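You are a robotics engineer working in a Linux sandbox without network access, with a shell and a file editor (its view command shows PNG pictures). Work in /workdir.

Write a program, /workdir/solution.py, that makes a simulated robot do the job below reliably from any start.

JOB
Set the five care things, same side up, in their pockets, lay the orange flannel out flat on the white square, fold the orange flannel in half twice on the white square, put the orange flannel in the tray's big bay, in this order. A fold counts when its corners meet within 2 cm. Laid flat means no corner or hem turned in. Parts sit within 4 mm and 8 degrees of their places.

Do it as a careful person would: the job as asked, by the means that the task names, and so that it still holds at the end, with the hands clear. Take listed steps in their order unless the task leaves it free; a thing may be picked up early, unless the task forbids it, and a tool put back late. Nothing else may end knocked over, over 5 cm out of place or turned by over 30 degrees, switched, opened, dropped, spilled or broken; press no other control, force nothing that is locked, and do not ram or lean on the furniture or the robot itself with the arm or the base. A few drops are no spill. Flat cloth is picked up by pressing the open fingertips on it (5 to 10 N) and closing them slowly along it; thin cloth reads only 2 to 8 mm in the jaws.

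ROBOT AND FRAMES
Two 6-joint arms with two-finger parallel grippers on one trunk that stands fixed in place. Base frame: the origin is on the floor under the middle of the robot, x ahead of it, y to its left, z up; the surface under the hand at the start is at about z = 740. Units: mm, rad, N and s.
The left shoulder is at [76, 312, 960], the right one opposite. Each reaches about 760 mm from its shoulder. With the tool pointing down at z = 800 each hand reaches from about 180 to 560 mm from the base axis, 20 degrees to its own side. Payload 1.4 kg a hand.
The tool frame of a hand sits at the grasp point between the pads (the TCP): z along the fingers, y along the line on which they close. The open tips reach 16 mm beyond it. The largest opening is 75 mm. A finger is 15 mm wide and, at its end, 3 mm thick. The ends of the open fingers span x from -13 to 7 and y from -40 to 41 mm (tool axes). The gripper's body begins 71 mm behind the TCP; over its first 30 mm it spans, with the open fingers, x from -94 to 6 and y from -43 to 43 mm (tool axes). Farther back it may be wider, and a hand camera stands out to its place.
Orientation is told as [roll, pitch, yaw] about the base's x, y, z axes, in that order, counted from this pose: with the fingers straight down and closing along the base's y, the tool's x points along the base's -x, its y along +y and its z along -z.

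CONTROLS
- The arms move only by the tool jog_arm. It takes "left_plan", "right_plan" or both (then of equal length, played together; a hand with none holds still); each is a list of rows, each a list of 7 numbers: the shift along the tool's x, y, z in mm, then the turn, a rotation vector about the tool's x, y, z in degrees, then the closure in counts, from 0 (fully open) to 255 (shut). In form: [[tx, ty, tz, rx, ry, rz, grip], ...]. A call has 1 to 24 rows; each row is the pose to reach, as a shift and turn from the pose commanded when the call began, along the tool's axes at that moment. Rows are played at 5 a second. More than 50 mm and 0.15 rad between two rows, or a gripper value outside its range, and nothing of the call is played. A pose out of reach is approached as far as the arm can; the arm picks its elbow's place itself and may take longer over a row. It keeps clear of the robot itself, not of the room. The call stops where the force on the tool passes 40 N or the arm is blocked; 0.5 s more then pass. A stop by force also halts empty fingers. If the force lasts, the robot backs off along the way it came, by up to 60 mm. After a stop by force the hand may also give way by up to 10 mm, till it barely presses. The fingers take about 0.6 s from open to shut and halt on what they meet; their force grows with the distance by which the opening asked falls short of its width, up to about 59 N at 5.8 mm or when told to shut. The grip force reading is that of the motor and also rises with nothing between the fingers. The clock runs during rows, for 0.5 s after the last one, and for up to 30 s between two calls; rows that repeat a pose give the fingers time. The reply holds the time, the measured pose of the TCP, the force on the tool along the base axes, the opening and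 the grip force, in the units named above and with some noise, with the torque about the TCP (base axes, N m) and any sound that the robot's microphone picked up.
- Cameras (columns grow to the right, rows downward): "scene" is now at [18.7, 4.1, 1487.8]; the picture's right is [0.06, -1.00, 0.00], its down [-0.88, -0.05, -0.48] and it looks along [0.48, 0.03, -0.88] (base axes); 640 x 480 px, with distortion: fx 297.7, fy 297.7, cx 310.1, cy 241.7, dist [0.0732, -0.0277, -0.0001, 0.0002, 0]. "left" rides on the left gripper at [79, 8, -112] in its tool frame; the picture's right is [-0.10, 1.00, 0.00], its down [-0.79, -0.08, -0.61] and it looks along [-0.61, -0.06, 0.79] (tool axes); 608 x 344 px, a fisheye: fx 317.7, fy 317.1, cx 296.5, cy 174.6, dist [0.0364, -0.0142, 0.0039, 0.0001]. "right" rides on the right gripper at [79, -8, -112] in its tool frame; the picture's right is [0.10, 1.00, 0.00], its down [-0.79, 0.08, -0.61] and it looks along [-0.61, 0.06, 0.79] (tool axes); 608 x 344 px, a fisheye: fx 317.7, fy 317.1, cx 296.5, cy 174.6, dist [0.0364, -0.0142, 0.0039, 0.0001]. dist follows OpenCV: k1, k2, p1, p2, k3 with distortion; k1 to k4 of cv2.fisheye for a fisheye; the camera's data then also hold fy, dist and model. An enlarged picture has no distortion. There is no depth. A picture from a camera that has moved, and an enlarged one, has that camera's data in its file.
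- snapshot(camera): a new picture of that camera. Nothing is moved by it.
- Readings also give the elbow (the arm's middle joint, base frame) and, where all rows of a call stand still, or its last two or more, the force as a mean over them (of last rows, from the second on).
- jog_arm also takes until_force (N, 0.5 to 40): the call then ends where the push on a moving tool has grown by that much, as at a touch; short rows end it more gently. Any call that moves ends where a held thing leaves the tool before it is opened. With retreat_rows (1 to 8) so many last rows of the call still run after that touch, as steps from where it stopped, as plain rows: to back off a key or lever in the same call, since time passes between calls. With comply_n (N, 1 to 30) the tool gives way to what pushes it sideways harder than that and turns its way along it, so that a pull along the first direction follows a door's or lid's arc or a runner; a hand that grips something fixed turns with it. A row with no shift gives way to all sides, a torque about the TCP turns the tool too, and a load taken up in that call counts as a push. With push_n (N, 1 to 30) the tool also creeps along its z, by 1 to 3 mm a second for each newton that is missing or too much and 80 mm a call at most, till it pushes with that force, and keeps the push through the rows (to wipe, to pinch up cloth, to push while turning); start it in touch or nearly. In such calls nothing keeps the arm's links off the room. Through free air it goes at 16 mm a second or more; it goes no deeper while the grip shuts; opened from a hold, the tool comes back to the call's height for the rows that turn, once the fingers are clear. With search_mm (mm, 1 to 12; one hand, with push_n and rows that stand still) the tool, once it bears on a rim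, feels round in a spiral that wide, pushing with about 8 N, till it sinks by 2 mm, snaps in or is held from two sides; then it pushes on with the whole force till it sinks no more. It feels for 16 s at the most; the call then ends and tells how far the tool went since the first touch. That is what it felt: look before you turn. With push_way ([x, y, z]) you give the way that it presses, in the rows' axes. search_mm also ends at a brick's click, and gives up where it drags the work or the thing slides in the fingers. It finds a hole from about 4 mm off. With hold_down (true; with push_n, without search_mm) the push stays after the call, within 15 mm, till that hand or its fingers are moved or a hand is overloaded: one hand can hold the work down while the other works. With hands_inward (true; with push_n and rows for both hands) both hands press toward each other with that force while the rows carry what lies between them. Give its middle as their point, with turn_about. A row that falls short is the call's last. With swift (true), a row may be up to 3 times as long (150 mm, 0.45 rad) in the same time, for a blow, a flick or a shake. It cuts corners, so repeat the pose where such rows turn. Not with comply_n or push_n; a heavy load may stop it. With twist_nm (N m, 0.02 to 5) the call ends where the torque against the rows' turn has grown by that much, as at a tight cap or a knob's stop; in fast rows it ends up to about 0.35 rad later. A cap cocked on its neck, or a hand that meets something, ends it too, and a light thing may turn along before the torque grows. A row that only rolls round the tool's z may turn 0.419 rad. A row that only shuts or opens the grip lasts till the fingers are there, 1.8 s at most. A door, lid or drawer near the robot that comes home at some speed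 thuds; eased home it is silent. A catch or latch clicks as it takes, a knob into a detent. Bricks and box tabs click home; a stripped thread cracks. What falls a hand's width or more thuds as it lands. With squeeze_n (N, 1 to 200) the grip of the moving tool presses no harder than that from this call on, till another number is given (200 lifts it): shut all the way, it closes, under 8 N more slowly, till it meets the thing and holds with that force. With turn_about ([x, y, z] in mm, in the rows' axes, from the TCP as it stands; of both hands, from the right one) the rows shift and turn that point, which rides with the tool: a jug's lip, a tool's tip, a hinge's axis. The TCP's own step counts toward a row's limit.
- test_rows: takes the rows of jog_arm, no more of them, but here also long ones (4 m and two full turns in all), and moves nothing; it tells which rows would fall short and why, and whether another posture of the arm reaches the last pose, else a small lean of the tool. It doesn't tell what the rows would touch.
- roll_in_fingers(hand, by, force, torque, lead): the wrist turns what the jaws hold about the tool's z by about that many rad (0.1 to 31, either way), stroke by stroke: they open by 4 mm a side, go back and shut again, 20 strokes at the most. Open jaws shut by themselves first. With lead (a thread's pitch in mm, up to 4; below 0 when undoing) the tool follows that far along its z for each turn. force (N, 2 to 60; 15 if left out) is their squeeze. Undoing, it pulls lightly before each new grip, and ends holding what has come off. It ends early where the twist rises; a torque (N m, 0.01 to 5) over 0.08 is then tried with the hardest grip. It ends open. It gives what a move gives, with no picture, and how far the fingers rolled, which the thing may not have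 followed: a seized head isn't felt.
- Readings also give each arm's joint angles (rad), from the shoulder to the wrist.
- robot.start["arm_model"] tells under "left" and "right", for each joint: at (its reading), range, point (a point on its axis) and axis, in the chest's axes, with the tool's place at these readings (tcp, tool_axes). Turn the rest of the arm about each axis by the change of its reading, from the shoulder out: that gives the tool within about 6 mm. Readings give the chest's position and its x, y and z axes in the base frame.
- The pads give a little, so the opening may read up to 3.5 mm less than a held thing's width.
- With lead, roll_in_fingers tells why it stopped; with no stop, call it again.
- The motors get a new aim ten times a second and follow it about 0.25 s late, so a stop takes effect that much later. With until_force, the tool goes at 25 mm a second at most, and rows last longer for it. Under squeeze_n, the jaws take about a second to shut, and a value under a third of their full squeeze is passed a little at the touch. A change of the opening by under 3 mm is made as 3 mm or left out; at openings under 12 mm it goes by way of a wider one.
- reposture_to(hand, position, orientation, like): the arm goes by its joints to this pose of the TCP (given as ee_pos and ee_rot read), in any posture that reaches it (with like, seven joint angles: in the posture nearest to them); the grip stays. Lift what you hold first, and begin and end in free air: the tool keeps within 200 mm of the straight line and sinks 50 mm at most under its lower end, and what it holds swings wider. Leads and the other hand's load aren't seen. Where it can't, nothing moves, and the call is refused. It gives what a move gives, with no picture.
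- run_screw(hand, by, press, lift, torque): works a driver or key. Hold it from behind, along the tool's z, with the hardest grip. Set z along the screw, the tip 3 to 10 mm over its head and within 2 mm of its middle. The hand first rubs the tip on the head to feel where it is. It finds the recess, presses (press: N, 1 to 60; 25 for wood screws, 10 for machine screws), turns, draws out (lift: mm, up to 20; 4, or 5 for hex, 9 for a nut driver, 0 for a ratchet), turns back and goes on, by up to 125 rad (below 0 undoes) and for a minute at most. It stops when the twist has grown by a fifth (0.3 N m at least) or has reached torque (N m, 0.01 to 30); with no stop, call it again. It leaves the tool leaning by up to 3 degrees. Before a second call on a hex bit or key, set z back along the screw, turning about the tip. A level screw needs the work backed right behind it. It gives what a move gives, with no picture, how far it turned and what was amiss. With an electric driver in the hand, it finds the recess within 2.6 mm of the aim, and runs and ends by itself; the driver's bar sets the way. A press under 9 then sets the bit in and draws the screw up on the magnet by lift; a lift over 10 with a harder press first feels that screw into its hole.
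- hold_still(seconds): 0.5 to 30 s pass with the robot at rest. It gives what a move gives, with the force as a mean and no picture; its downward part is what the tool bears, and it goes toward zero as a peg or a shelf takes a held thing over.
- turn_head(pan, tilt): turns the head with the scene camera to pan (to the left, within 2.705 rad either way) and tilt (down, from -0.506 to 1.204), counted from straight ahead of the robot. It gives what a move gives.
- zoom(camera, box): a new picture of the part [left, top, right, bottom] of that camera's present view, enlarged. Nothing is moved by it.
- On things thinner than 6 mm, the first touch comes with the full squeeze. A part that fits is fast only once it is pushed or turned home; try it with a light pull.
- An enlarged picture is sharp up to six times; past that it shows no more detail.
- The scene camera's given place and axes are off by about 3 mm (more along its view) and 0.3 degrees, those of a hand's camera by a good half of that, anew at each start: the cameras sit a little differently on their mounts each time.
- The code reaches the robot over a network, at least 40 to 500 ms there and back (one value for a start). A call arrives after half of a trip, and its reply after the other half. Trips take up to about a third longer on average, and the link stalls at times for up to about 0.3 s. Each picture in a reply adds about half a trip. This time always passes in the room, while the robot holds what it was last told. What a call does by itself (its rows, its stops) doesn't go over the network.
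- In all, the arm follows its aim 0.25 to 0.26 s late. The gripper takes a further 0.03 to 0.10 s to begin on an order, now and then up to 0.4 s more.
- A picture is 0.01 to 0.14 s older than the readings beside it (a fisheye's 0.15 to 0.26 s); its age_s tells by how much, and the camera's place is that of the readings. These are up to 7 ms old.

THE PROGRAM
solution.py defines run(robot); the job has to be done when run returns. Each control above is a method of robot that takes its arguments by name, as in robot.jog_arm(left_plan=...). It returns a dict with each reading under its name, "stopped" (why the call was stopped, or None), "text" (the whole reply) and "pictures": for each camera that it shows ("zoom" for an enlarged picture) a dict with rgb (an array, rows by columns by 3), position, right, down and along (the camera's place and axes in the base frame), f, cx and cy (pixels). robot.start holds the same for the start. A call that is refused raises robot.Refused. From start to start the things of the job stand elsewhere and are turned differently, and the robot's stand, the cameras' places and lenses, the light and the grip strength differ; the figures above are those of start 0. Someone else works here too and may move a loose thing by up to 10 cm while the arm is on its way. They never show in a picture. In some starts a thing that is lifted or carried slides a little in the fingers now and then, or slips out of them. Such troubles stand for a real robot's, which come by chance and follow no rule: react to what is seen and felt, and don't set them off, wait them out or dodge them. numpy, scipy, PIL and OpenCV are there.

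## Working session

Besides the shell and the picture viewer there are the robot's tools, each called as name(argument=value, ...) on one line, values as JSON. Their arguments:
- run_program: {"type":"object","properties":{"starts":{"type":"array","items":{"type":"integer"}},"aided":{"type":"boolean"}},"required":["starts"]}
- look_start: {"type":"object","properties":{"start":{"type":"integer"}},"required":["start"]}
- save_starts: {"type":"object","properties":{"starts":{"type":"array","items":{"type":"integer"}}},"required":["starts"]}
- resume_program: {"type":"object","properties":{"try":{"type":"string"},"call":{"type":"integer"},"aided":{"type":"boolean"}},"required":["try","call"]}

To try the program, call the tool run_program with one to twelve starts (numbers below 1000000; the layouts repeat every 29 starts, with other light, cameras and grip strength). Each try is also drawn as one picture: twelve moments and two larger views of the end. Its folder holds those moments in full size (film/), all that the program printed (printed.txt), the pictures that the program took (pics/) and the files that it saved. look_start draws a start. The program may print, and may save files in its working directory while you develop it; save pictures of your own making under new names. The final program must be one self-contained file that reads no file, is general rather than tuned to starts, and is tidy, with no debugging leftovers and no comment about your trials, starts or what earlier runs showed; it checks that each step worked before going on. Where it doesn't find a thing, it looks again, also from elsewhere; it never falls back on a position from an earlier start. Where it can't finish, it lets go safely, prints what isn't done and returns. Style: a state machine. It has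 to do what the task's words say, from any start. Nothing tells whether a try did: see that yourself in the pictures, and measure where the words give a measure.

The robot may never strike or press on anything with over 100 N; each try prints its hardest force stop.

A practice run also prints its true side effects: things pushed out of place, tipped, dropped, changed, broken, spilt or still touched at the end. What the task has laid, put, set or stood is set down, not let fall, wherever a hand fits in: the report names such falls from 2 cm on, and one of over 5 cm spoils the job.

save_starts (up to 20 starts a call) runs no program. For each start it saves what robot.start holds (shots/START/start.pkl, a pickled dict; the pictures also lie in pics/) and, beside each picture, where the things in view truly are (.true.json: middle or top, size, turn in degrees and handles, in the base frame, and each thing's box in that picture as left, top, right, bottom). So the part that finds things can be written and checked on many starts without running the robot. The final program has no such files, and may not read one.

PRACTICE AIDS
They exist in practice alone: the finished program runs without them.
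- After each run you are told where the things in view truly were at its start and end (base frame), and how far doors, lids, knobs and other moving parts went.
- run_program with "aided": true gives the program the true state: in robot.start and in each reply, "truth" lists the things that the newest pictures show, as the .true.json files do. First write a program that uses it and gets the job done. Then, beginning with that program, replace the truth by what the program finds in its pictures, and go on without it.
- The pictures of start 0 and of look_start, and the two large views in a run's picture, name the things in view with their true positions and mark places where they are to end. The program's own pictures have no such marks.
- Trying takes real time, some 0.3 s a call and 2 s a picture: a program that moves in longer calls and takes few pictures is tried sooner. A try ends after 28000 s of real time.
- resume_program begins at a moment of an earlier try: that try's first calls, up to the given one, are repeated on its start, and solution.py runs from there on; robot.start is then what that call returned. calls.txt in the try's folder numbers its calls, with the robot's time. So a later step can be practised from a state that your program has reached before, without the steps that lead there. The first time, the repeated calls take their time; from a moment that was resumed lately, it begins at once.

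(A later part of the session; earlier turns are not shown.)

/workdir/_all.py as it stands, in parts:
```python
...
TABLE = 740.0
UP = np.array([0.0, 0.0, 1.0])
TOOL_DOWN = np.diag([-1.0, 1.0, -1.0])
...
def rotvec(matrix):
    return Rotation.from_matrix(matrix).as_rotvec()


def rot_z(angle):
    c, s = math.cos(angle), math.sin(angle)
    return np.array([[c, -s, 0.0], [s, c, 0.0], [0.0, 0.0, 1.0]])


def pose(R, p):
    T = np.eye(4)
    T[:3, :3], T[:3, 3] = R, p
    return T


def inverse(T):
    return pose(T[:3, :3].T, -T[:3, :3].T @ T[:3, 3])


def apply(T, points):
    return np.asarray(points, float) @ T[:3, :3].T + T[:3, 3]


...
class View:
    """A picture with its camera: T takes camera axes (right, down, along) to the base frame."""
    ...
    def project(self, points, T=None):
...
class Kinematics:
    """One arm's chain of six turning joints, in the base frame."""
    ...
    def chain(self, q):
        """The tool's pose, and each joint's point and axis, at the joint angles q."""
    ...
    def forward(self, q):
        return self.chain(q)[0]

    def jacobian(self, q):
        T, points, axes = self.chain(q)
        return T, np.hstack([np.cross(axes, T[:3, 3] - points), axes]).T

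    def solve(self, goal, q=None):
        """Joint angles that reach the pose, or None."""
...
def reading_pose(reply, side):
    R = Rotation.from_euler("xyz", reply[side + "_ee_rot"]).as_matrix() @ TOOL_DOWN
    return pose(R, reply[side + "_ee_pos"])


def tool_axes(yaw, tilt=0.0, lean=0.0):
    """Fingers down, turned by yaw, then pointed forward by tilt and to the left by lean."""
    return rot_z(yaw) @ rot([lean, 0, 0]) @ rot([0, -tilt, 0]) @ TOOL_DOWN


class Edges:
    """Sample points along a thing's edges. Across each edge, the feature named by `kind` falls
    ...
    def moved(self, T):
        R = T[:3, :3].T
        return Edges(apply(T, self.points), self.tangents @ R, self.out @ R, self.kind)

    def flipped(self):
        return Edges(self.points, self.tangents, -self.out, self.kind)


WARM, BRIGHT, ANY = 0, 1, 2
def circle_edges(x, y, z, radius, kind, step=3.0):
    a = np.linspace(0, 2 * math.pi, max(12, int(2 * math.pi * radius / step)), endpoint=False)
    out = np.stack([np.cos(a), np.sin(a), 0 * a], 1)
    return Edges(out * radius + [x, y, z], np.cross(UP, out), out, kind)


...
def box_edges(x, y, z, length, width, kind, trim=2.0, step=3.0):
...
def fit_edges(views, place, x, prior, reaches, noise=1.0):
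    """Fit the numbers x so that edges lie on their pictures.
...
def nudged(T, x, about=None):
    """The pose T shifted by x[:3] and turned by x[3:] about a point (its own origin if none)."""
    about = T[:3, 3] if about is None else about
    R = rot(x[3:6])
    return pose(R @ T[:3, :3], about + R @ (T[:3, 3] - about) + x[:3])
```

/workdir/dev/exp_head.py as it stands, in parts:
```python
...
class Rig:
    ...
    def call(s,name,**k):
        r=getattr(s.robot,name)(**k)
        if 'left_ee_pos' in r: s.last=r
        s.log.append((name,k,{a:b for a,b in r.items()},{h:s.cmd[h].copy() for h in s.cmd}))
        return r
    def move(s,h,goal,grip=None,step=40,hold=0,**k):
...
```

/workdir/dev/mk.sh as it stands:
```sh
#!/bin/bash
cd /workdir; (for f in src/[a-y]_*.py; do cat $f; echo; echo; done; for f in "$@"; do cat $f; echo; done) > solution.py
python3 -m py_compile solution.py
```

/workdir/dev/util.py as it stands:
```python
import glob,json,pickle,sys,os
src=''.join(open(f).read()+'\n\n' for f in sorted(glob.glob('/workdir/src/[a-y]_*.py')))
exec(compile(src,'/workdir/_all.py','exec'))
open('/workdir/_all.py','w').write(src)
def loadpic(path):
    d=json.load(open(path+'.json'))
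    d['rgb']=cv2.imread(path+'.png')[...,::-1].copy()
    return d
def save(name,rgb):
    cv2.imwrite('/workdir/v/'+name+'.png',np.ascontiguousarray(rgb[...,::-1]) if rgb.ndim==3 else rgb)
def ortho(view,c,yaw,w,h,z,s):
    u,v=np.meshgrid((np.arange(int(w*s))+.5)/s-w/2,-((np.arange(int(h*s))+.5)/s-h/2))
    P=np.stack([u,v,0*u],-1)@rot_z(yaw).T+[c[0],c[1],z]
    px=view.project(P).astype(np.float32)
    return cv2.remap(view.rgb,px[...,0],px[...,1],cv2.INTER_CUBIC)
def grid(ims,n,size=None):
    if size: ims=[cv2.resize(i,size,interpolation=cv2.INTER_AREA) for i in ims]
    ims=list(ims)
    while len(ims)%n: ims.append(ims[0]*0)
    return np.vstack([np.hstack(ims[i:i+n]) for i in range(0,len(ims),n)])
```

```bash
cd /workdir; cat > dev/e3.py <<'EOF'
def run(robot):
    g=Rig(robot)
    def zoom_at(p,half):
        v=View(g.call('snapshot',camera='scene')['pictures']['scene']) if not hasattr(g,'sv') else g.sv
        g.sv=v; c=v.project(np.array(p,float))
        g.call('zoom',camera='scene',box=[int(c[0]-half),int(c[1]-half*.75),int(c[0]+half),int(c[1]+half*.75)])
    zoom_at([397,180,740],90)
    for h,s in(('left',1),('right',-1)):
        g.move(h,pose(tool_axes(0,0.0),[480,s*300,900]))
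        for grip in(0,60,120,180,220,255):
            g.move(h,g.cmd[h],grip=grip,hold=5)
            g.call('snapshot',camera=h); g.call('zoom',camera=h,box=[180,70,420,205])
        g.move(h,pose(tool_axes(0,0.0),[260,s*460,958]),grip=0)
    h='right'
    for yaw,tilt,lean,p in[(1.57,0,0.9,[400,-100,950]),(0,0.0,1.2,[450,0,1000]),(1.57,0,-0.9,[520,-100,950]),(0,0.9,0,[600,-100,950])]:
        T=pose(tool_axes(yaw,tilt,lean),p)
        if g.kin[h].solve(T) is None: print('no',yaw,tilt,lean); continue
        g.move(h,T,hold=4); zoom_at(apply(T,[0,0,-70]),85)
    pickle.dump((robot.start,g.log),open('log.pkl','wb'))
EOF
dev/mk.sh dev/exp_head.py dev/e3.py
```

```text
(no output)
```

run_program(starts=[0], aided=true)

```text
start 0: the program ran to its end; ended at 55 s after 48 calls; force stops 0; side effects: none; picture: runs/006_start0/film.png
truly, at the start (base frame, mm): wooden care tray middle [550.0, -190.0, 751.0], turned 153.0 degrees; small wax tin middle [418.0, 399.0, 753.0], turned -83.0 degrees; crepe eraser middle [727.0, -449.0, 754.0], turned 77.0 degrees; small wax tin middle [494.0, -426.0, 753.0], turned 133.0 degrees; cream jar middle [551.0, 378.0, 764.0], turned -99.0 degrees; welt brush middle [682.0, 381.0, 758.0], turned 80.0 degrees; orange flannel middle [468.0, 167.0, 749.0], its own corners [[376.0, 80.0, 741.0], [512.0, 12.0, 743.0], [565.0, 255.0, 741.0], [421.0, 317.0, 741.0]], 57% lying open; white square top [397.0, 180.0, 740.0], turned -90.0 degrees; tray's big bay top [609.0, -220.0, 745.0], turned 153.0 degrees
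truly, at the end (base frame, mm): wooden care tray middle [550.0, -190.0, 751.0], turned 153.0 degrees; small wax tin middle [418.0, 399.0, 753.0], turned -83.0 degrees; crepe eraser middle [727.0, -449.0, 754.0], turned 77.0 degrees; small wax tin middle [494.0, -426.0, 753.0], turned 133.0 degrees; cream jar middle [551.0, 378.0, 764.0], turned -99.0 degrees; welt brush middle [682.0, 381.0, 758.0], turned 80.0 degrees; orange flannel middle [468.0, 167.0, 749.0], its own corners [[376.0, 80.0, 741.0], [512.0, 12.0, 743.0], [565.0, 255.0, 741.0], [421.0, 317.0, 741.0]], 57% lying open; white square top [397.0, 180.0, 740.0], turned -90.0 degrees; tray's big bay top [609.0, -220.0, 745.0], turned 153.0 degrees
no 1.57 0 0.9
```

```bash
cd /workdir; cat > dev/t6.py <<'EOF'
from util import *
start,log=pickle.load(open('/workdir/runs/006_start0/log.pkl','rb'))
sc=[r['pictures']['zoom'] for n,k,r,c in log if n=='zoom' and k['camera']=='scene']
g=lambda im:np.clip(255*(im/255.)**0.55,0,255).astype(np.uint8)
ims=[cv2.resize(g(p['rgb']),(640,480)) for p in sc[1:]]
o=ortho(View(sc[0]),(397,180),0,400,300,740,1.6)
save('o',grid(ims+[o],2))
ims=[]
for n,k,r,c in log:
    if 'left_opening' in r: last=r
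    if n=='snapshot' and k['camera']=='right':
        im=g(r['pictures']['right']['rgb']); cv2.putText(im,str(last['right_opening']),(10,20),0,.6,(255,0,0)); ims.append(im)
save('o2',grid(ims,2))
o=ortho(View(sc[0]),(397,180),0,400,400,740,4).astype(float).mean(2)
for prof in (np.median(o[900:1400],0),np.median(o[:,200:600],1)):
    d=np.gradient(ndimage.gaussian_filter1d(prof,2))
    print([(round((i+.5)/4-200,1),int(np.sign(d[i]))) for i in range(1,len(d)-1) if abs(d[i])>4 and abs(d[i])>=abs(d[i-1]) and abs(d[i])>abs(d[i+1])])
EOF
cd dev; python3 t6.py
```

```text
[(-184.6, 1), (-165.1, 1), (-158.4, -1), (158.1, 1), (165.1, -1)]
[(-167.6, 1), (-160.6, -1), (155.9, 1), (162.6, -1)]
```

View /workdir/v/o.png

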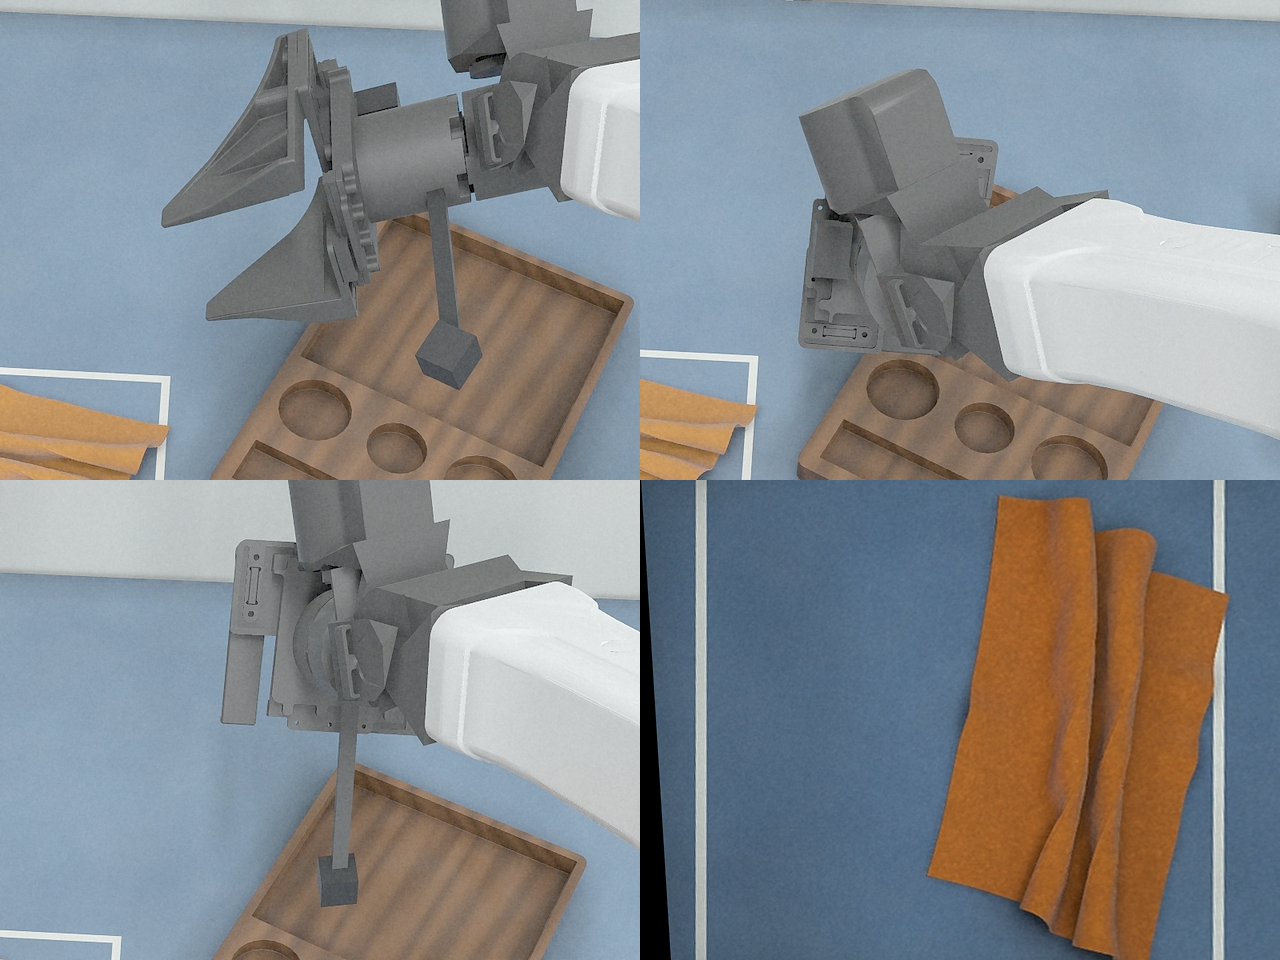

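View /workdir/v/o2.png

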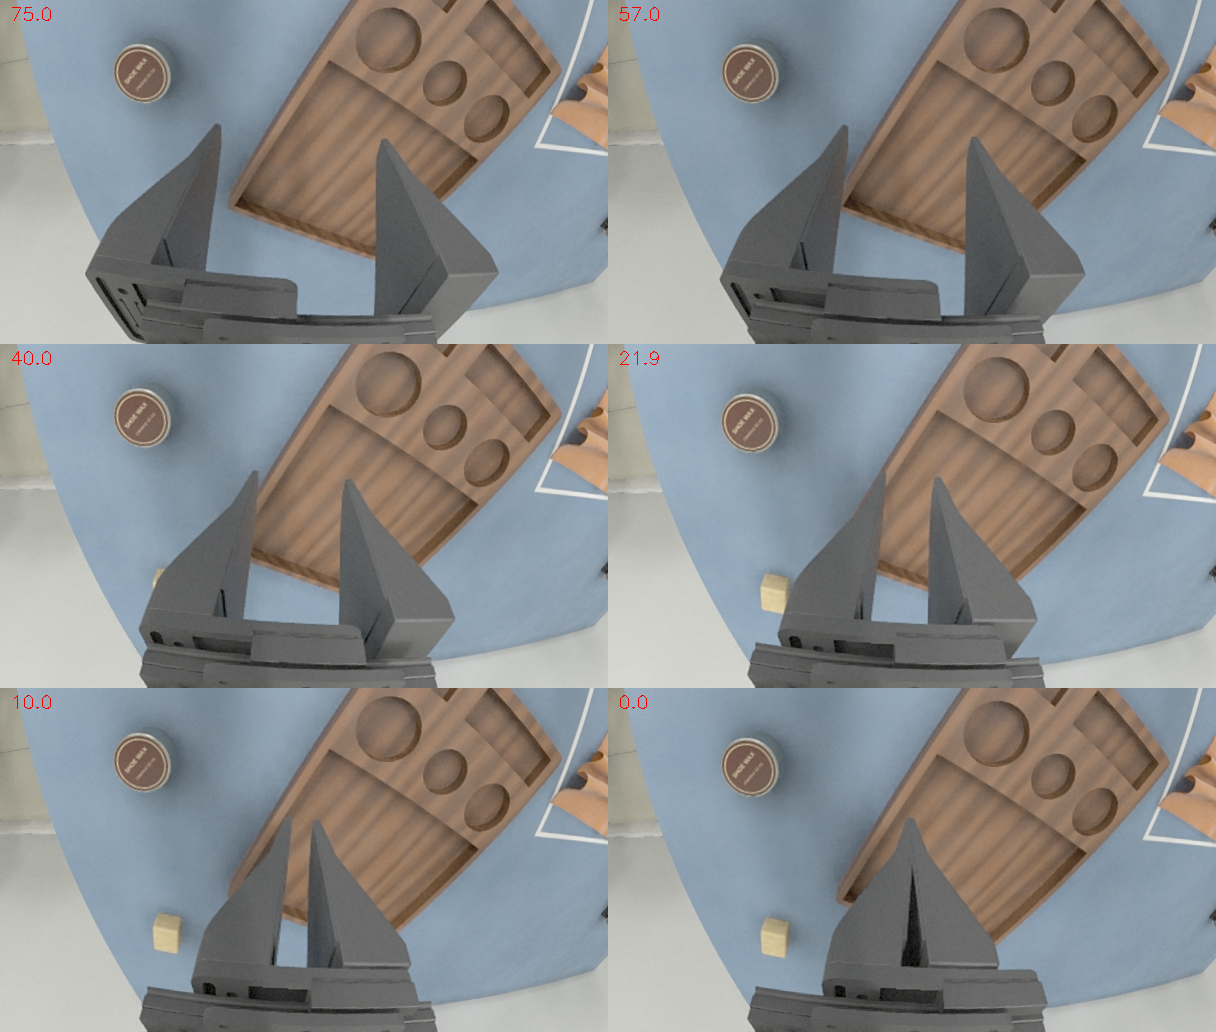

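```bash
cd /workdir; cat > dev/t7.py <<'EOF'
from util import *
np.set_printoptions(suppress=True,linewidth=200,precision=1)
start,log=pickle.load(open('/workdir/runs/006_start0/log.pkl','rb'))
V={}
for n,k,r,c in log:
    if 'left_opening' in r: last=r
    if n=='snapshot' and k['camera']!='scene':
        h=k['camera']; v=View(r['pictures'][h]); v.T=inverse(reading_pose(last,h))@v.T; V[h,round(last[h+'_opening'])]=v
print(V.keys()); print(V['right',75].T.round(3)*1.0)
def tri(s,obs):
    f=lambda p:np.concatenate([V['right',o].project(p+[0,s*o/2,0])-px for o,px in obs])
    r=least_squares(f,np.array([0,0,-20.])); print(r.x,np.abs(r.fun).max())
tri(1,[(75,(385,139)),(40,(348,135)),(10,(317,133))])
tri(-1,[(75,(217,124)),(40,(254,127)),(10,(289,130))])
tri(1,[(75,(498,272)),(40,(454,273)),(22,(428,276))])
tri(1,[(75,(447,273)),(40,(394,277)),(22,(363,279))])
tri(-1,[(75,(86,271)),(40,(139,282)),(10,(191,291))])
tri(-1,[(75,(118,218)),(40,(165,228)),(10,(212,236))])
tri(-1,[(75,(296,283)),(40,(362,284)),(10,(420,281))])
ims=[]
for n,k,r,c in log:
    if 'left_opening' in r: last=r
    if n=='zoom' and k['camera']!='scene' and round(last[k['camera']+'_opening']) in (75,22):
        h=k['camera']; v=View(r['pictures']['zoom']); v.T=inverse(reading_pose(last,h))@v.T
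        im=np.clip(255*(v.rgb/255.)**0.55,0,255).astype(np.uint8); o=last[h+'_opening']/2
        for s in(-1,1):
            for p in[(7,0,16),(7,3,16),(-3,0,16),(7,0,0),(-13,0,0),(7,0,-20)]:
                cv2.circle(im,tuple(v.project(np.array([p[0],s*(o+p[1]),p[2]])).round().astype(int)),2,(255,0,0),-1)
        ims.append(cv2.resize(im,(608,342))); print(im.shape)
save('o',grid(ims,2))
EOF
cd dev; python3 t7.py
```

```text
dict_keys([('left', 75), ('left', 57), ('left', 40), ('left', 22), ('left', 10), ('left', 0), ('right', 75), ('right', 57), ('right', 40), ('right', 22), ('right', 10), ('right', 0)])
[[   0.1   -0.8   -0.6   78.2]
 [   1.     0.1    0.1   -8. ]
 [  -0.    -0.6    0.8 -112.7]
 [   0.     0.     0.     1. ]]
[ 7.3  2.8 11.4] 0.6976723722312954
[ 7.   0.1 12.3] 0.5831668780691075
[  7.5  26.2 -63.8] 1.0269680669911168
[  7.5   6.2 -64.3] 2.664659650177043
[  3.5 -24.1 -69.7] 1.8715365150832781
[  3.1 -22.3 -48.3] 3.891180402544421
[ 11.9  35.7 -69.5] 2.0758064095939517
(608, 608, 3)
(608, 608, 3)
(608, 608, 3)
(608, 608, 3)
```

View /workdir/v/o.png

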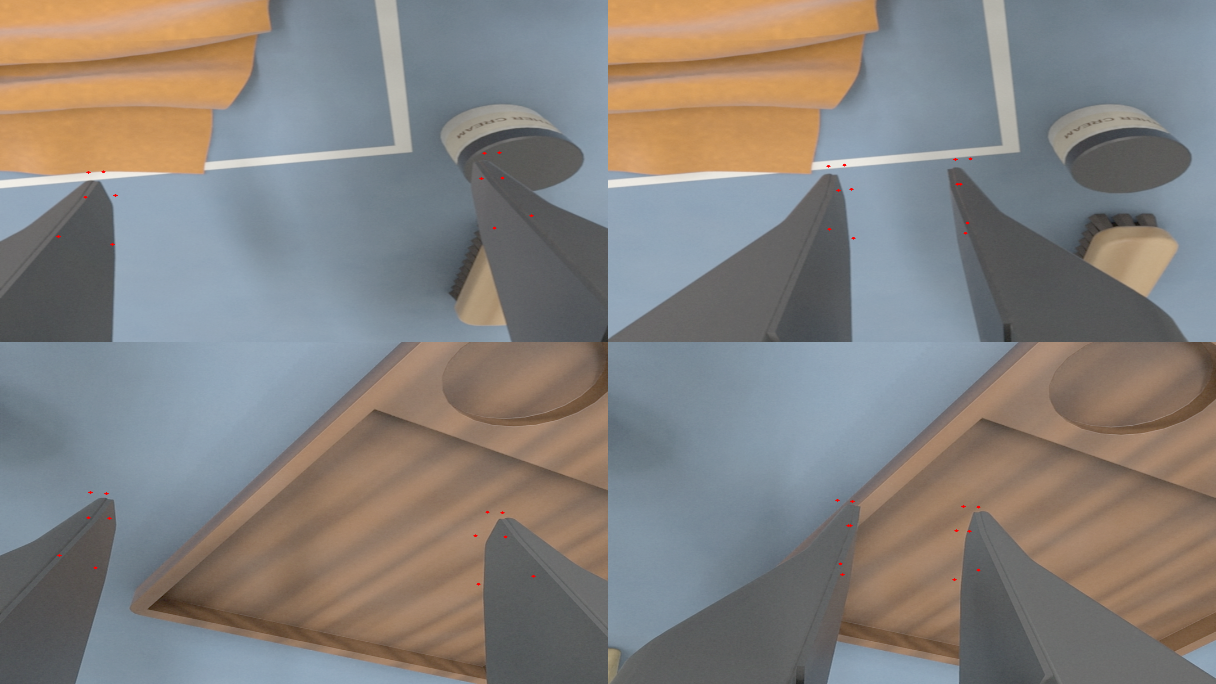

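```bash
cd /workdir; cat > src/d_shapes.py <<'EOF'
TRAY_SIZE, TRAY_TOP, POCKET_DEPTH = (332.0, 220.0), 22.0, 12.5
BAY = (-66.0, 0.0, 184.0, 204.0)
ROUND_POCKETS = [(66.0, 69.0, 28.2), (66.0, 0.0, 22.8), (66.0, -69.0, 28.2)]
BOX_POCKETS = [(133.0, 69.4, 37.0, 53.0), (133.0, -37.4, 39.0, 115.0)]
SQUARE_OUTER, SQUARE_INNER = 330.0, 316.0
FINGER = np.array([[6.5, 0, 16], [6.5, 3, 16], [-2, 0, 16], [-2, 3, 16], [-14, 0, 0], [-14, 5, 0],
                   [6.5, 0, -68], [6.5, 28, -68], [-62, 0, -68], [-62, 28, -68]], float)
PALM = np.array([[x, y, z] for x in (-94, 13) for y in (-66, 0, 66) for z in (-66, -100)], float)


def tray_rims():
    rims = Edges()
    for x, y, radius in ROUND_POCKETS:
        rims += circle_edges(x, y, TRAY_TOP, radius, BRIGHT)
    for x, y, length, width in BOX_POCKETS + [BAY]:
        rims += box_edges(x, y, TRAY_TOP, length, width, BRIGHT)
    return rims.flipped()


TRAY_RIMS = tray_rims()
TAPE = (box_edges(0, 0, 0, SQUARE_OUTER, SQUARE_OUTER, BRIGHT, step=6)
        + box_edges(0, 0, 0, SQUARE_INNER, SQUARE_INNER, BRIGHT, step=6).flipped())


def tray_edges(tray, camera):
    eye = apply(inverse(tray), camera[:3, 3])
    outline = box_edges(0, 0, TRAY_TOP, *TRAY_SIZE, WARM, trim=9)
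    outline.points[((eye - outline.points) * outline.out).sum(1) > 0, 2] = 0
    return TRAY_RIMS + outline


def flat_pose(x, y, yaw, z=TABLE):
    return pose(rot_z(yaw), [x, y, z])


def yaw_of(T):
    return math.atan2(T[1, 0], T[0, 0])


def cover(mask, view, points, grow=0, T=None):
    """Mark in the mask what the hull of these points hides."""
    T = view.T if T is None else T
    if (((points - T[:3, 3]) @ T[:3, 2]) < 5).any():
        return mask
    hull = cv2.convexHull(np.clip(view.project(points, T), -5000, 5000).round().astype(np.int32))
    cv2.fillConvexPoly(mask, hull, 255)
    if grow:
        cv2.polylines(mask, [hull], True, 255, 2 * grow)
    return mask


def gripper_mask(view, opening):
    """What the hand's own fingers and palm hide in its camera's picture."""
    mask = np.zeros(view.rgb.shape[:2], np.uint8)
    for s in (-1, 1):
        cover(mask, view, (FINGER + [0, opening / 2, 0]) * [1, s, 1], 5, view.mount)
    return cover(mask, view, PALM, 6, view.mount)
EOF
cat > src/e_arm.py <<'EOF'
class Trouble(Exception):
    """A step could not be done."""


def counts(opening):
    return float(np.clip(255 * (1 - opening / 75.0), 0, 255))


class Arm:
    """One arm. Its readings are off by unknown joint and mount errors, which it learns from its
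    camera; all poses given to it and by it are the corrected ones."""

    SPREAD = np.array([0.03] * 6 + [7.0] * 3 + [2.0] * 3 + [0.003] * 3)
    FRICTION = np.array([0.003, 0.009, 0.012, 0.013, 0.011, 0.012])

    def __init__(self, link, side):
        self.link, self.side = link, side
        self.sign = 1 if side == "left" else -1
        self.kin = Kinematics(link.last, side)
        self.errors = np.zeros(len(self.SPREAD))
        self.sightings = []
        self.aim = self.read()
        self.mount = inverse(self.aim) @ View(link.last["pictures"][side]).T
        self.grip = counts(self.opening)

    @property
    def opening(self):
        return self.link.last[self.side + "_opening"]

    @property
    def joints(self):
        return np.array(self.link.last[self.side + "_joint angles"])[self.kin.used]

    @property
    def force(self):
        last = self.link.last
        return np.array(last.get(self.side + "_mean force", last[self.side + "_contact_force"]))

    def read(self):
        return reading_pose(self.link.last, self.side)

    def sag(self, q):
        """How the wrist gives under the gripper's weight."""
        T, points, axes = self.kin.chain(q)
        moments = (np.cross(points[5] + 40 * T[:3, 2] - points, -UP) * axes).sum(1)
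        return moments * np.array([0, 0, 0, 8e-5, 4e-5, 0])

    def correction(self, q, errors, sag=None):
        sag = self.sag(q) if sag is None else sag
        return pose(np.eye(3), errors[6:9]) @ self.kin.forward(q + errors[:6] + sag) @ inverse(self.kin.forward(q))

    @property
    def tool(self):
        return self.correction(self.joints, self.errors) @ self.read()

    def true_mount(self, errors):
        return nudged(self.mount, errors[9:])

    def picture(self):
        """A picture from the hand's camera, with its best known pose and the gripper masked."""
        view = View(self.link.call("snapshot", camera=self.side)["pictures"][self.side])
        view.joints, view.read = self.joints, view.T @ inverse(self.mount)
        view.mount = self.mount
        view.hidden = gripper_mask(view, self.opening)
        self.place(view)
        return view

    def place(self, view):
        view.tool = self.correction(view.joints, self.errors) @ view.read
        view.T = view.tool @ self.true_mount(self.errors)

    def learn(self, view, camera, info):
        """Take in a measured camera pose (info: its weight, for shifts and turns about the tool)."""
        spread = np.linalg.inv(info + 1e-6 * np.eye(6)) * 2 + np.diag([0.7] * 3 + [0.002] * 3) ** 2
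        weight = np.linalg.cholesky(np.linalg.inv(spread)).T
        self.sightings.append((view.joints, self.sag(view.joints), view.read, camera, view.tool[:3, 3], weight))
        self.sightings = self.sightings[:8] + self.sightings[8:][-14:]
        for _ in range(2):
            info, pull = np.diag(self.SPREAD ** -2), -self.errors / self.SPREAD ** 2
            for q, sag, read, camera, about, weight in self.sightings:
                tool = self.correction(q, self.errors, sag) @ read
                expected = tool @ self.true_mount(self.errors)
                step = camera @ inverse(expected)
                miss = weight @ np.concatenate([apply(step, about) - about, rotvec(step[:3, :3])])
                R, lever = tool[:3, :3], about - expected[:3, 3]
                J = np.zeros((6, len(self.errors)))
                J[:, :6] = self.kin.jacobian(q + self.errors[:6])[1]
                J[:3, 6:9], J[:3, 9:12], J[3:, 12:] = np.eye(3), R, R
                J[:3, 12:] = np.cross(R.T, lever).T
                J = weight @ J
                trust = 1 / (1 + miss @ miss / 36) if len(self.sightings) > 3 else 1.0
                info += trust * J.T @ J
                pull += trust * J.T @ miss
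            self.errors = self.errors + np.linalg.solve(info, pull)

    def joints_for(self, goal, seed=None):
        """The joint readings at which the tool truly stands at the goal, or None."""
        shifted = pose(goal[:3, :3], goal[:3, 3] - self.errors[6:9])
        q = self.kin.solve(shifted, None if seed is None else seed + self.errors[:6])
        if q is None:
            return None
        q = q - self.errors[:6] - self.sag(q)
        return q if (q > self.kin.range[:, 0] + 0.01).all() and (q < self.kin.range[:, 1] - 0.01).all() else None

    def aim_joints(self):
        q = self.kin.solve(self.aim, self.joints)
        return self.joints if q is None else q

    def path(self, goals, step, count=None):
        """Joint readings along straight lines through the goals, about `step` mm apart."""
        q0 = self.aim_joints()
        p0 = (self.correction(q0, self.errors) @ self.aim)[:3, 3]
        rows = []
        for goal in goals:
            q1 = self.joints_for(goal)
            if q1 is None:
                q1 = self.joints_for(goal, q0)
            if q1 is None:
                raise Trouble(f"the {self.side} hand does not reach {np.round(goal[:3, 3])}")
            turns = [self.kin.forward(q0 + (q1 - q0) * s)[:3, :3] for s in np.linspace(0, 1, 5)]
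            turn = 4 * max(np.linalg.norm(rotvec(a.T @ b)) for a, b in zip(turns, turns[1:]))
            n = count or max(1, math.ceil(np.linalg.norm(goal[:3, 3] - p0) / step), math.ceil(turn / min(0.13, step / 200)))
            for s in np.arange(1, n) / n:
                q = q0 + (q1 - q0) * s
                R = (self.correction(q, self.errors) @ self.kin.forward(q))[:3, :3]
                straight = self.joints_for(pose(R, p0 + (goal[:3, 3] - p0) * s), q)
                rows.append(q if straight is None else straight)
            rows.append(q1)
            q0, p0 = q1, goal[:3, 3]
        return rows

    def poses(self, path):
        """The poses to command for a path, split where a step would be too long for one row."""
        poses, q0, T0 = [], self.aim_joints(), self.aim
        for q in path:
            T = self.kin.forward(q)
            n = max(math.ceil(np.linalg.norm(T[:3, 3] - T0[:3, 3]) / 47),
                    math.ceil(np.linalg.norm(rotvec(T0[:3, :3].T @ T[:3, :3])) / 0.14))
            poses += [self.kin.forward(q0 + (q - q0) * i / n) for i in range(1, n)] + [T]
            q0, T0 = q, T
        return poses

    def rows(self, poses, grips=None):
        grips = [self.grip] * len(poses) if grips is None else grips
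        steps = [inverse(self.aim) @ T for T in poses]
        return [[round(float(v), 3) for v in (*D[:3, 3], *np.degrees(rotvec(D[:3, :3])), g)] for D, g in zip(steps, grips)]

    def play(self, poses, grips=None, **options):
        """Command the poses; gives the reason for a stop, if any."""
        return play(self.link, {self: (poses, grips)}, **options)

    def move(self, *goals, step=40.0, rest=0, **options):
        poses = self.poses(self.path(goals, step))
        return self.play(poses + poses[-1:] * rest, **options)

    def set_opening(self, opening, rows=1, rest=1, **options):
        grips = list(np.linspace(self.grip, counts(opening), rows + 1)[1:]) + [counts(opening)] * rest
        return self.play([self.aim] * len(grips), grips, **options)


def play(link, plans, **options):
    """Play the poses and grips of one arm or of both together, in as many calls as it takes."""
    length = max(len(poses) for poses, _ in plans.values())
    for first in range(0, length, 24):
        rows, ends = {}, {}
        for arm, (poses, grips) in plans.items():
            take = [min(i, len(poses) - 1) for i in range(first, min(length, first + 24))]
            rows[arm.side + "_plan"] = arm.rows([poses[i] for i in take], grips and [grips[i] for i in take])
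            ends[arm] = poses[take[-1]]
        stopped = link.call("jog_arm", **rows, **options)["stopped"]
        for arm, end in ends.items():
            arm.aim = arm.read() if stopped or "push_n" in options else end
            arm.grip = rows[arm.side + "_plan"][-1][6]
        if stopped:
            return stopped
    return None


class Link:
    """The calls to the robot, and its newest readings."""

    def __init__(self, robot):
        self.robot, self.last = robot, robot.start

    def call(self, name, **arguments):
        reply = getattr(self.robot, name)(**arguments)
        if "left_ee_pos" in reply:
            self.last = reply
        return reply
EOF
cat > dev/logger.py <<'EOF'
import pickle, io
LOG=[]; NOTES=[]
_call=Link.call
def _logged(self,name,**k):
    r=_call(self,name,**k)
    rec={a:b for a,b in r.items() if a!='pictures'}
    if r.get('pictures'):
        rec['pictures']={c:{a:b for a,b in p.items() if a!='rgb'} for c,p in r['pictures'].items()}
    LOG.append((name,k,rec))
    return r
Link.call=_logged
def note(*a):
    NOTES.append(f'[{len(LOG)}] '+' '.join(str(np.round(x,2).tolist()) if isinstance(x,(np.ndarray,np.floating,float)) else str(x) for x in a))
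def dump(robot,extra=None):
    open('notes.txt','w').write('\n'.join(NOTES)+'\n')
    pickle.dump(({a:b for a,b in robot.start.items() if a!='pictures'},LOG,extra),open('log.pkl','wb'))
def guarded(body):
    def run(robot):
        try: body(robot)
        except Exception:
            import traceback; note(traceback.format_exc()); print('EXC')
        finally: dump(robot)
    return run
def truth_of(r,name):
    return [t for t in r['truth'] if name in t['name']]
def quick_cal(link,arms,start):
    tr=truth_of(start,'tray')[0]; sq=truth_of(start,'square')[0]
    tray=flat_pose(*tr['centre'][:2],math.radians(tr['yaw'])); square=flat_pose(*sq['top'][:2],0)
    for arm in arms:
        c=(square if arm.sign>0 else tray)[:3,3]
        for yaw,tilt,dist,hh in[(0,0,150,170),(-0.9,0.0,130,130),(0.9,0.1,130,130),(0.2,0.4,160,110),(-0.4,-0.15,60,190)]:
            yaw=yaw-arm.sign*0.4
            T=pose(tool_axes(yaw,tilt),c-rot_z(yaw)@[dist*0.6,0,0]+[0,0,hh])
            if arm.joints_for(T) is None: note('skip'); continue
            arm.move(T,rest=4); v=arm.picture()
            model=lambda t,cam:TAPE.moved(square)+tray_edges(tray,cam).moved(tray)
            x,info,share,n=fit_edges([(v,model,v.hidden)],lambda x,i:(np.eye(4),nudged(v.T,x,v.tool[:3,3])),np.zeros(6),lambda x:x/np.array([8,8,8,.06,.06,.06]),[16,12,8,6,4,3,2,1.5,1,1] if not arm.sightings else [6,4,3,2,1.5,1,1])
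            arm.learn(v,nudged(v.T,x,v.tool[:3,3]),info)
            note(arm.side,x[:3],np.degrees(x[3:]),share,n)
        note('errors',np.degrees(arm.errors[:6]),arm.errors[6:12])
        arm.move(pose(tool_axes(0),[260,arm.sign*460,958]))
EOF
cat > dev/e4.py <<'EOF'
@guarded
def run(robot):
    link=Link(robot); L,R=Arm(link,'left'),Arm(link,'right')
    quick_cal(link,[L,R],robot.start)
    a=L
    def st(tag): note(tag,link.last['stopped'],'tool',a.tool[:3,3],'aim-read',a.aim[:3,3]-a.read()[:3,3],'lag',(a.aim_joints()-a.joints)*1000,'F',a.force,'open',a.opening)
    G=lambda z,x=300,y=200:pose(tool_axes(0),[x,y,z])
    a.move(G(790),rest=4); st('above'); a.set_opening(40); st('open')
    for uf in(4,8):
        a.move(G(745),step=4,until_force=uf); st('touch'); note(link.last['text'].split('time_s')[0])
        link.call('hold_still',seconds=0.5); st('still')
        a.move(G(790),step=8,rest=4); st('up')
    a.move(G(762),step=8,rest=4); st('near')
    a.play([a.aim]*8,push_n=7); st('push'); note(link.last['text'].split('time_s')[0])
    link.call('hold_still',seconds=0.5); st('still')
    a.move(G(790),step=8,rest=4); st('up')
    link.call('reposture_to',hand='left',position=[300,200,800],orientation=[0,0,0]); a.aim=pose(TOOL_DOWN,[300,200,800]); st('repost')
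    link.call('hold_still',seconds=0.5); st('still')
    rng=np.random.default_rng(0)
    for i in range(6):
        goal=G(800,rng.uniform(280,480),rng.uniform(150,300))
        a.move(goal@pose(np.eye(3),[0,0,-30])); a.move(goal,step=8,rest=4); st('go'); note('   err',a.tool[:3,3]-goal[:3,3])
        qg=a.joints_for(goal)
        for k in range(3):
            e=qg-a.joints; qa=a.aim_joints()
            q=np.where(np.abs(e)>0.001,qg+np.sign(e)*a.FRICTION*0.8,qa)
            a.play([a.kin.forward(q)]*5); note('   err',a.tool[:3,3]-goal[:3,3],'e',(qg-a.joints)*1000,'lag',(a.aim_joints()-a.joints)*1000)
EOF
dev/mk.sh dev/logger.py dev/e4.py
```

```text
(no output)
```

run_program(starts=[0], aided=true)

```text
start 0: the program ran to its end; ended at 118 s after 64 calls; force stops 0; side effects: none; picture: runs/007_start0/film.png
truly, at the start (base frame, mm): wooden care tray middle [550.0, -190.0, 751.0], turned 153.0 degrees; small wax tin middle [418.0, 399.0, 753.0], turned -83.0 degrees; crepe eraser middle [727.0, -449.0, 754.0], turned 77.0 degrees; small wax tin middle [494.0, -426.0, 753.0], turned 133.0 degrees; cream jar middle [551.0, 378.0, 764.0], turned -99.0 degrees; welt brush middle [682.0, 381.0, 758.0], turned 80.0 degrees; orange flannel middle [468.0, 167.0, 749.0], its own corners [[376.0, 80.0, 741.0], [512.0, 12.0, 743.0], [565.0, 255.0, 741.0], [421.0, 317.0, 741.0]], 57% lying open; white square top [397.0, 180.0, 740.0], turned -90.0 degrees; tray's big bay top [609.0, -220.0, 745.0], turned 153.0 degrees
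truly, at the end (base frame, mm): wooden care tray middle [550.0, -190.0, 751.0], turned 153.0 degrees; small wax tin middle [418.0, 399.0, 753.0], turned -83.0 degrees; crepe eraser middle [727.0, -449.0, 754.0], turned 77.0 degrees; small wax tin middle [494.0, -426.0, 753.0], turned 133.0 degrees; cream jar middle [551.0, 378.0, 764.0], turned -99.0 degrees; welt brush middle [682.0, 381.0, 758.0], turned 80.0 degrees; orange flannel middle [468.0, 167.0, 749.0], its own corners [[376.0, 80.0, 741.0], [512.0, 12.0, 743.0], [565.0, 255.0, 741.0], [421.0, 317.0, 741.0]], 57% lying open; white square top [397.0, 180.0, 740.0], turned -90.0 degrees; tray's big bay top [609.0, -220.0, 745.0], turned 153.0 degrees
```

```bash
cd /workdir; cat $(ls -d runs/*/ | tail -1)notes.txt
```

```text
[2] left [0.47, 1.07, 1.2] [0.87, -3.27, -3.11] 0.95 311
[4] left [-3.39, -1.64, -1.93] [0.18, -1.04, 0.18] 0.95 148
[6] left [-0.42, 0.7, 0.05] [-0.05, 0.47, 0.36] 0.84 558
[8] left [-1.92, -0.97, 1.04] [0.19, -0.42, 0.0] 0.67 789
[10] left [1.32, -0.6, -1.0] [0.03, -0.26, 0.01] 0.91 222
[10] errors [1.1, -0.66, 0.65, -2.83, 1.72, -1.81] [-8.9, 0.72, 1.13, 0.05, 1.04, -0.84]
[13] right [1.18, -0.22, -0.43] [1.98, 0.53, -2.22] 0.98 926
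[15] right [-0.76, -3.67, -0.31] [-0.04, 0.26, -0.16] 0.99 454
[17] right [1.42, 0.08, -1.54] [0.16, 0.09, 0.02] 0.97 701
[19] right [-0.64, -0.21, -0.58] [0.12, -0.01, 0.29] 0.96 922
[19] skip
[19] errors [-0.77, -0.19, 0.51, -0.05, -2.14, 1.43] [0.7, -2.18, -0.66, -2.57, -1.1, 0.03]
[21] above None tool [297.95, 200.98, 790.74] aim-read [2.19, -0.96, -0.83] lag [1.25, 5.1, -6.56, -3.46, 2.81, 10.23] F [-1.39, 0.34, 0.36] open 75.0
[22] open None tool [299.98, 200.46, 790.87] aim-read [0.19, -0.46, -0.93] lag [1.25, 2.1, 2.44, -5.45, 2.84, 10.22] F [-1.44, 0.24, 0.5] open 40.0
[23] touch stopped in row 12 (left hand): the force on the tool changed by as much as was asked; the commanded pose now lies on the row's line, as far along as the tool got tool [298.89, 200.84, 756.67] aim-read [0.0, 0.0, 0.0] lag [0.32, 0.17, -0.81, 0.99, 0.85, 0.0] F [-1.4, 0.3, 0.9] open 40.0
[23] 
[24] still None tool [299.01, 200.63, 756.8] aim-read [-0.1, 0.2, -0.1] lag [-1.68, 2.17, -1.81, 2.99, 0.85, -0.0] F [0.48, -0.07, 0.41] open 40.0
[25] up None tool [300.53, 199.43, 788.94] aim-read [-0.41, 0.54, 1.07] lag [0.26, -1.91, -2.57, 8.57, 2.85, 2.23] F [0.32, 0.03, -1.17] open 40.0
[26] touch stopped in row 12 (left hand): the force on the tool changed by as much as was asked; the commanded pose now lies on the row's line, as far along as the tool got tool [299.64, 199.0, 756.9] aim-read [0.0, 0.0, 0.0] lag [2.49, -0.24, -0.77, 1.36, 1.87, 2.24] F [1.7, -0.2, 2.9] open 40.0
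[26] 
[27] still None tool [299.93, 199.3, 757.11] aim-read [-0.3, -0.3, -0.2] lag [3.49, -0.24, -0.76, 1.36, 1.87, 2.24] F [1.07, -0.52, 1.15] open 40.0
[28] up None tool [300.43, 200.02, 788.55] aim-read [-0.31, -0.06, 1.57] lag [0.25, 5.03, -13.56, 19.6, -2.18, -3.77] F [0.09, 0.3, -0.92] open 40.0
[29] near None tool [300.34, 200.2, 763.81] aim-read [-0.22, -0.23, -1.75] lag [0.25, 11.73, -7.76, 5.12, -2.17, -3.77] F [-0.51, 0.29, 0.95] open 40.0
[30] push None tool [299.5, 199.99, 756.22] aim-read [0.0, 0.0, 0.0] lag [0.03, 0.61, 0.4, -0.12, 0.67, 0.9] F [-0.11, 0.71, 6.92] open 40.0
[30] 
[31] still None tool [299.5, 199.99, 756.22] aim-read [0.0, 0.0, 0.0] lag [0.03, 0.61, 0.4, -0.12, 0.67, 0.9] F [0.74, 0.7, 10.33] open 40.0
[32] up None tool [301.64, 199.61, 786.71] aim-read [-1.51, 0.34, 3.37] lag [0.25, -8.96, -2.5, 17.55, -2.17, -3.77] F [-0.47, 0.0, -0.93] open 40.0
[33] repost None tool [300.4, 196.8, 798.94] aim-read [-1.0, 2.2, 1.1] lag [3.77, -8.48, 4.88, 1.25, 11.78, -7.96] F [1.6, 0.3, -0.1] open 40.0
[34] still None tool [300.23, 197.81, 799.26] aim-read [-0.8, 1.2, 0.8] lag [3.78, -6.5, 2.9, 3.22, 10.78, -4.97] F [1.33, -0.46, -0.73] open 40.0
[36] go None tool [407.02, 191.09, 801.32] aim-read [0.51, -0.65, -1.35] lag [-1.3, 1.67, 2.53, -7.15, -9.14, -8.35] F [-0.03, 0.03, 0.56] open 40.0
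[36]    err [-0.37, 0.62, 1.32]
[37]    err [-1.85, 0.78, -2.47] e [1.69, -3.28, -6.51, 3.89, 2.84, 0.66] lag [-0.71, 3.88, 3.15, -6.55, -5.96, -8.94]
[38]    err [1.72, -1.05, 2.2] e [-3.31, 1.72, 7.49, -5.11, -4.16, 3.66] lag [-0.91, -5.51, -2.08, 5.3, 4.65, -5.93]
[39]    err [-2.18, 0.88, -2.85] e [1.69, -2.28, -11.51, 8.89, 1.84, -4.34] lag [-0.71, 4.92, -1.93, -1.48, -6.95, 5.26]
[41] go None tool [287.69, 152.43, 801.24] aim-read [0.63, -0.02, -1.29] lag [-1.7, 2.66, 0.15, -5.71, 1.84, 6.27] F [-0.05, -0.01, 0.84] open 40.0
[41]    err [-0.51, -0.05, 1.24]
[42]    err [0.53, 0.37, -1.04] e [0.31, -4.33, 2.14, 1.29, -2.16, -4.72] lag [-2.1, 2.83, 2.16, -9.1, 6.64, 4.88]
[43]    err [-3.49, 1.96, 0.54] e [2.31, 7.67, -11.86, -3.71, 2.84, 2.28] lag [-0.12, 0.44, -2.24, 6.68, -5.97, -7.32]
[44]    err [2.76, -2.31, -0.04] e [-1.69, -4.33, 7.14, 4.29, 1.84, -0.72] lag [0.69, 2.81, -2.43, -6.13, 10.61, 8.89]
[46] go None tool [442.83, 286.42, 802.42] aim-read [-0.08, 0.46, -2.42] lag [-1.4, 6.09, -0.83, -5.19, -4.16, -9.42] F [0.04, -0.2, 0.76] open 40.0
[46]    err [0.18, -0.49, 2.42]
[47]    err [0.12, 0.56, -0.8] e [0.61, -2.88, 1.1, 0.87, -2.16, 2.57] lag [-1.79, 4.26, 1.24, -9.58, -10.94, -7.04]
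[48]    err [-0.99, 0.09, -1.03] e [0.61, 1.12, -5.9, 3.87, -0.16, 0.57] lag [-1.81, -6.05, 3.59, -6.45, -9.0, 10.11]
[49]    err [0.98, -0.05, 0.05] e [2.61, -4.88, 8.1, -5.13, 2.84, 0.57] lag [0.2, 2.34, -1.57, 5.35, -5.97, 10.14]
[51] go None tool [401.26, 259.02, 802.49] aim-read [0.18, 0.39, -2.53] lag [-0.67, 4.84, 1.31, -6.06, 1.84, 5.29] F [-0.01, -0.1, 0.86] open 40.0
[51]    err [-0.07, -0.4, 2.49]
[52]    err [-2.64, 0.04, -3.36] e [-0.67, -3.14, -12.73, 7.96, -0.16, -1.7] lag [-0.68, 4.03, -3.08, -2.48, 8.63, 7.89]
[53]    err [1.97, -0.33, 2.56] e [-1.67, 1.86, 10.27, -8.04, -4.16, 0.3] lag [-1.68, -5.34, 0.66, 2.39, 4.64, -9.29]
[54]    err [-3.03, -0.15, -2.37] e [-1.67, -0.14, -12.73, 5.96, -0.16, 2.3] lag [-4.08, 7.01, -3.04, -4.52, -8.95, -7.3]
[56] go None tool [388.51, 289.31, 802.33] aim-read [0.31, 0.93, -2.4] lag [-1.62, 3.78, 2.61, -9.3, -0.14, -10.65] F [0.0, -0.2, 0.98] open 40.0
[56]    err [-0.22, -0.95, 2.33]
[57]    err [-2.67, -0.1, -2.69] e [-0.63, -2.2, -11.41, 4.7, -0.16, 1.34] lag [-3.03, 4.99, -1.78, -5.71, -0.13, -8.26]
[58]    err [2.52, 0.54, 2.64] e [1.37, 1.8, 9.59, -7.3, -0.16, -3.66] lag [-1.03, -5.41, 0.02, 3.09, -0.13, 5.94]
[59]    err [-2.38, -0.3, -2.67] e [-1.63, -2.2, -11.41, 8.7, -0.16, 3.34] lag [0.77, 4.99, -1.79, -1.71, -0.14, -6.26]
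[61] go None tool [443.31, 150.42, 801.83] aim-read [-0.04, -0.03, -1.88] lag [0.81, 1.93, 1.99, -3.83, 1.84, 7.78] F [-0.1, 0.02, 0.82] open 40.0
[61]    err [0.14, 0.0, 1.83]
[62]    err [-1.65, 0.62, -4.31] e [0.81, -5.06, -12.03, 10.19, -0.16, -3.22] lag [0.81, 2.1, -2.39, -0.25, 8.64, 6.38]
[63]    err [3.05, -1.16, 4.97] e [-1.19, 3.94, 15.97, -10.81, -4.16, -1.22] lag [-1.19, -3.24, 6.31, -0.35, 4.62, -10.83]
[64]    err [-0.72, 0.91, -2.8] e [1.81, -5.06, -5.03, 3.19, 2.84, 5.78] lag [-0.59, 2.11, 4.61, -7.23, -5.95, -3.82]
```

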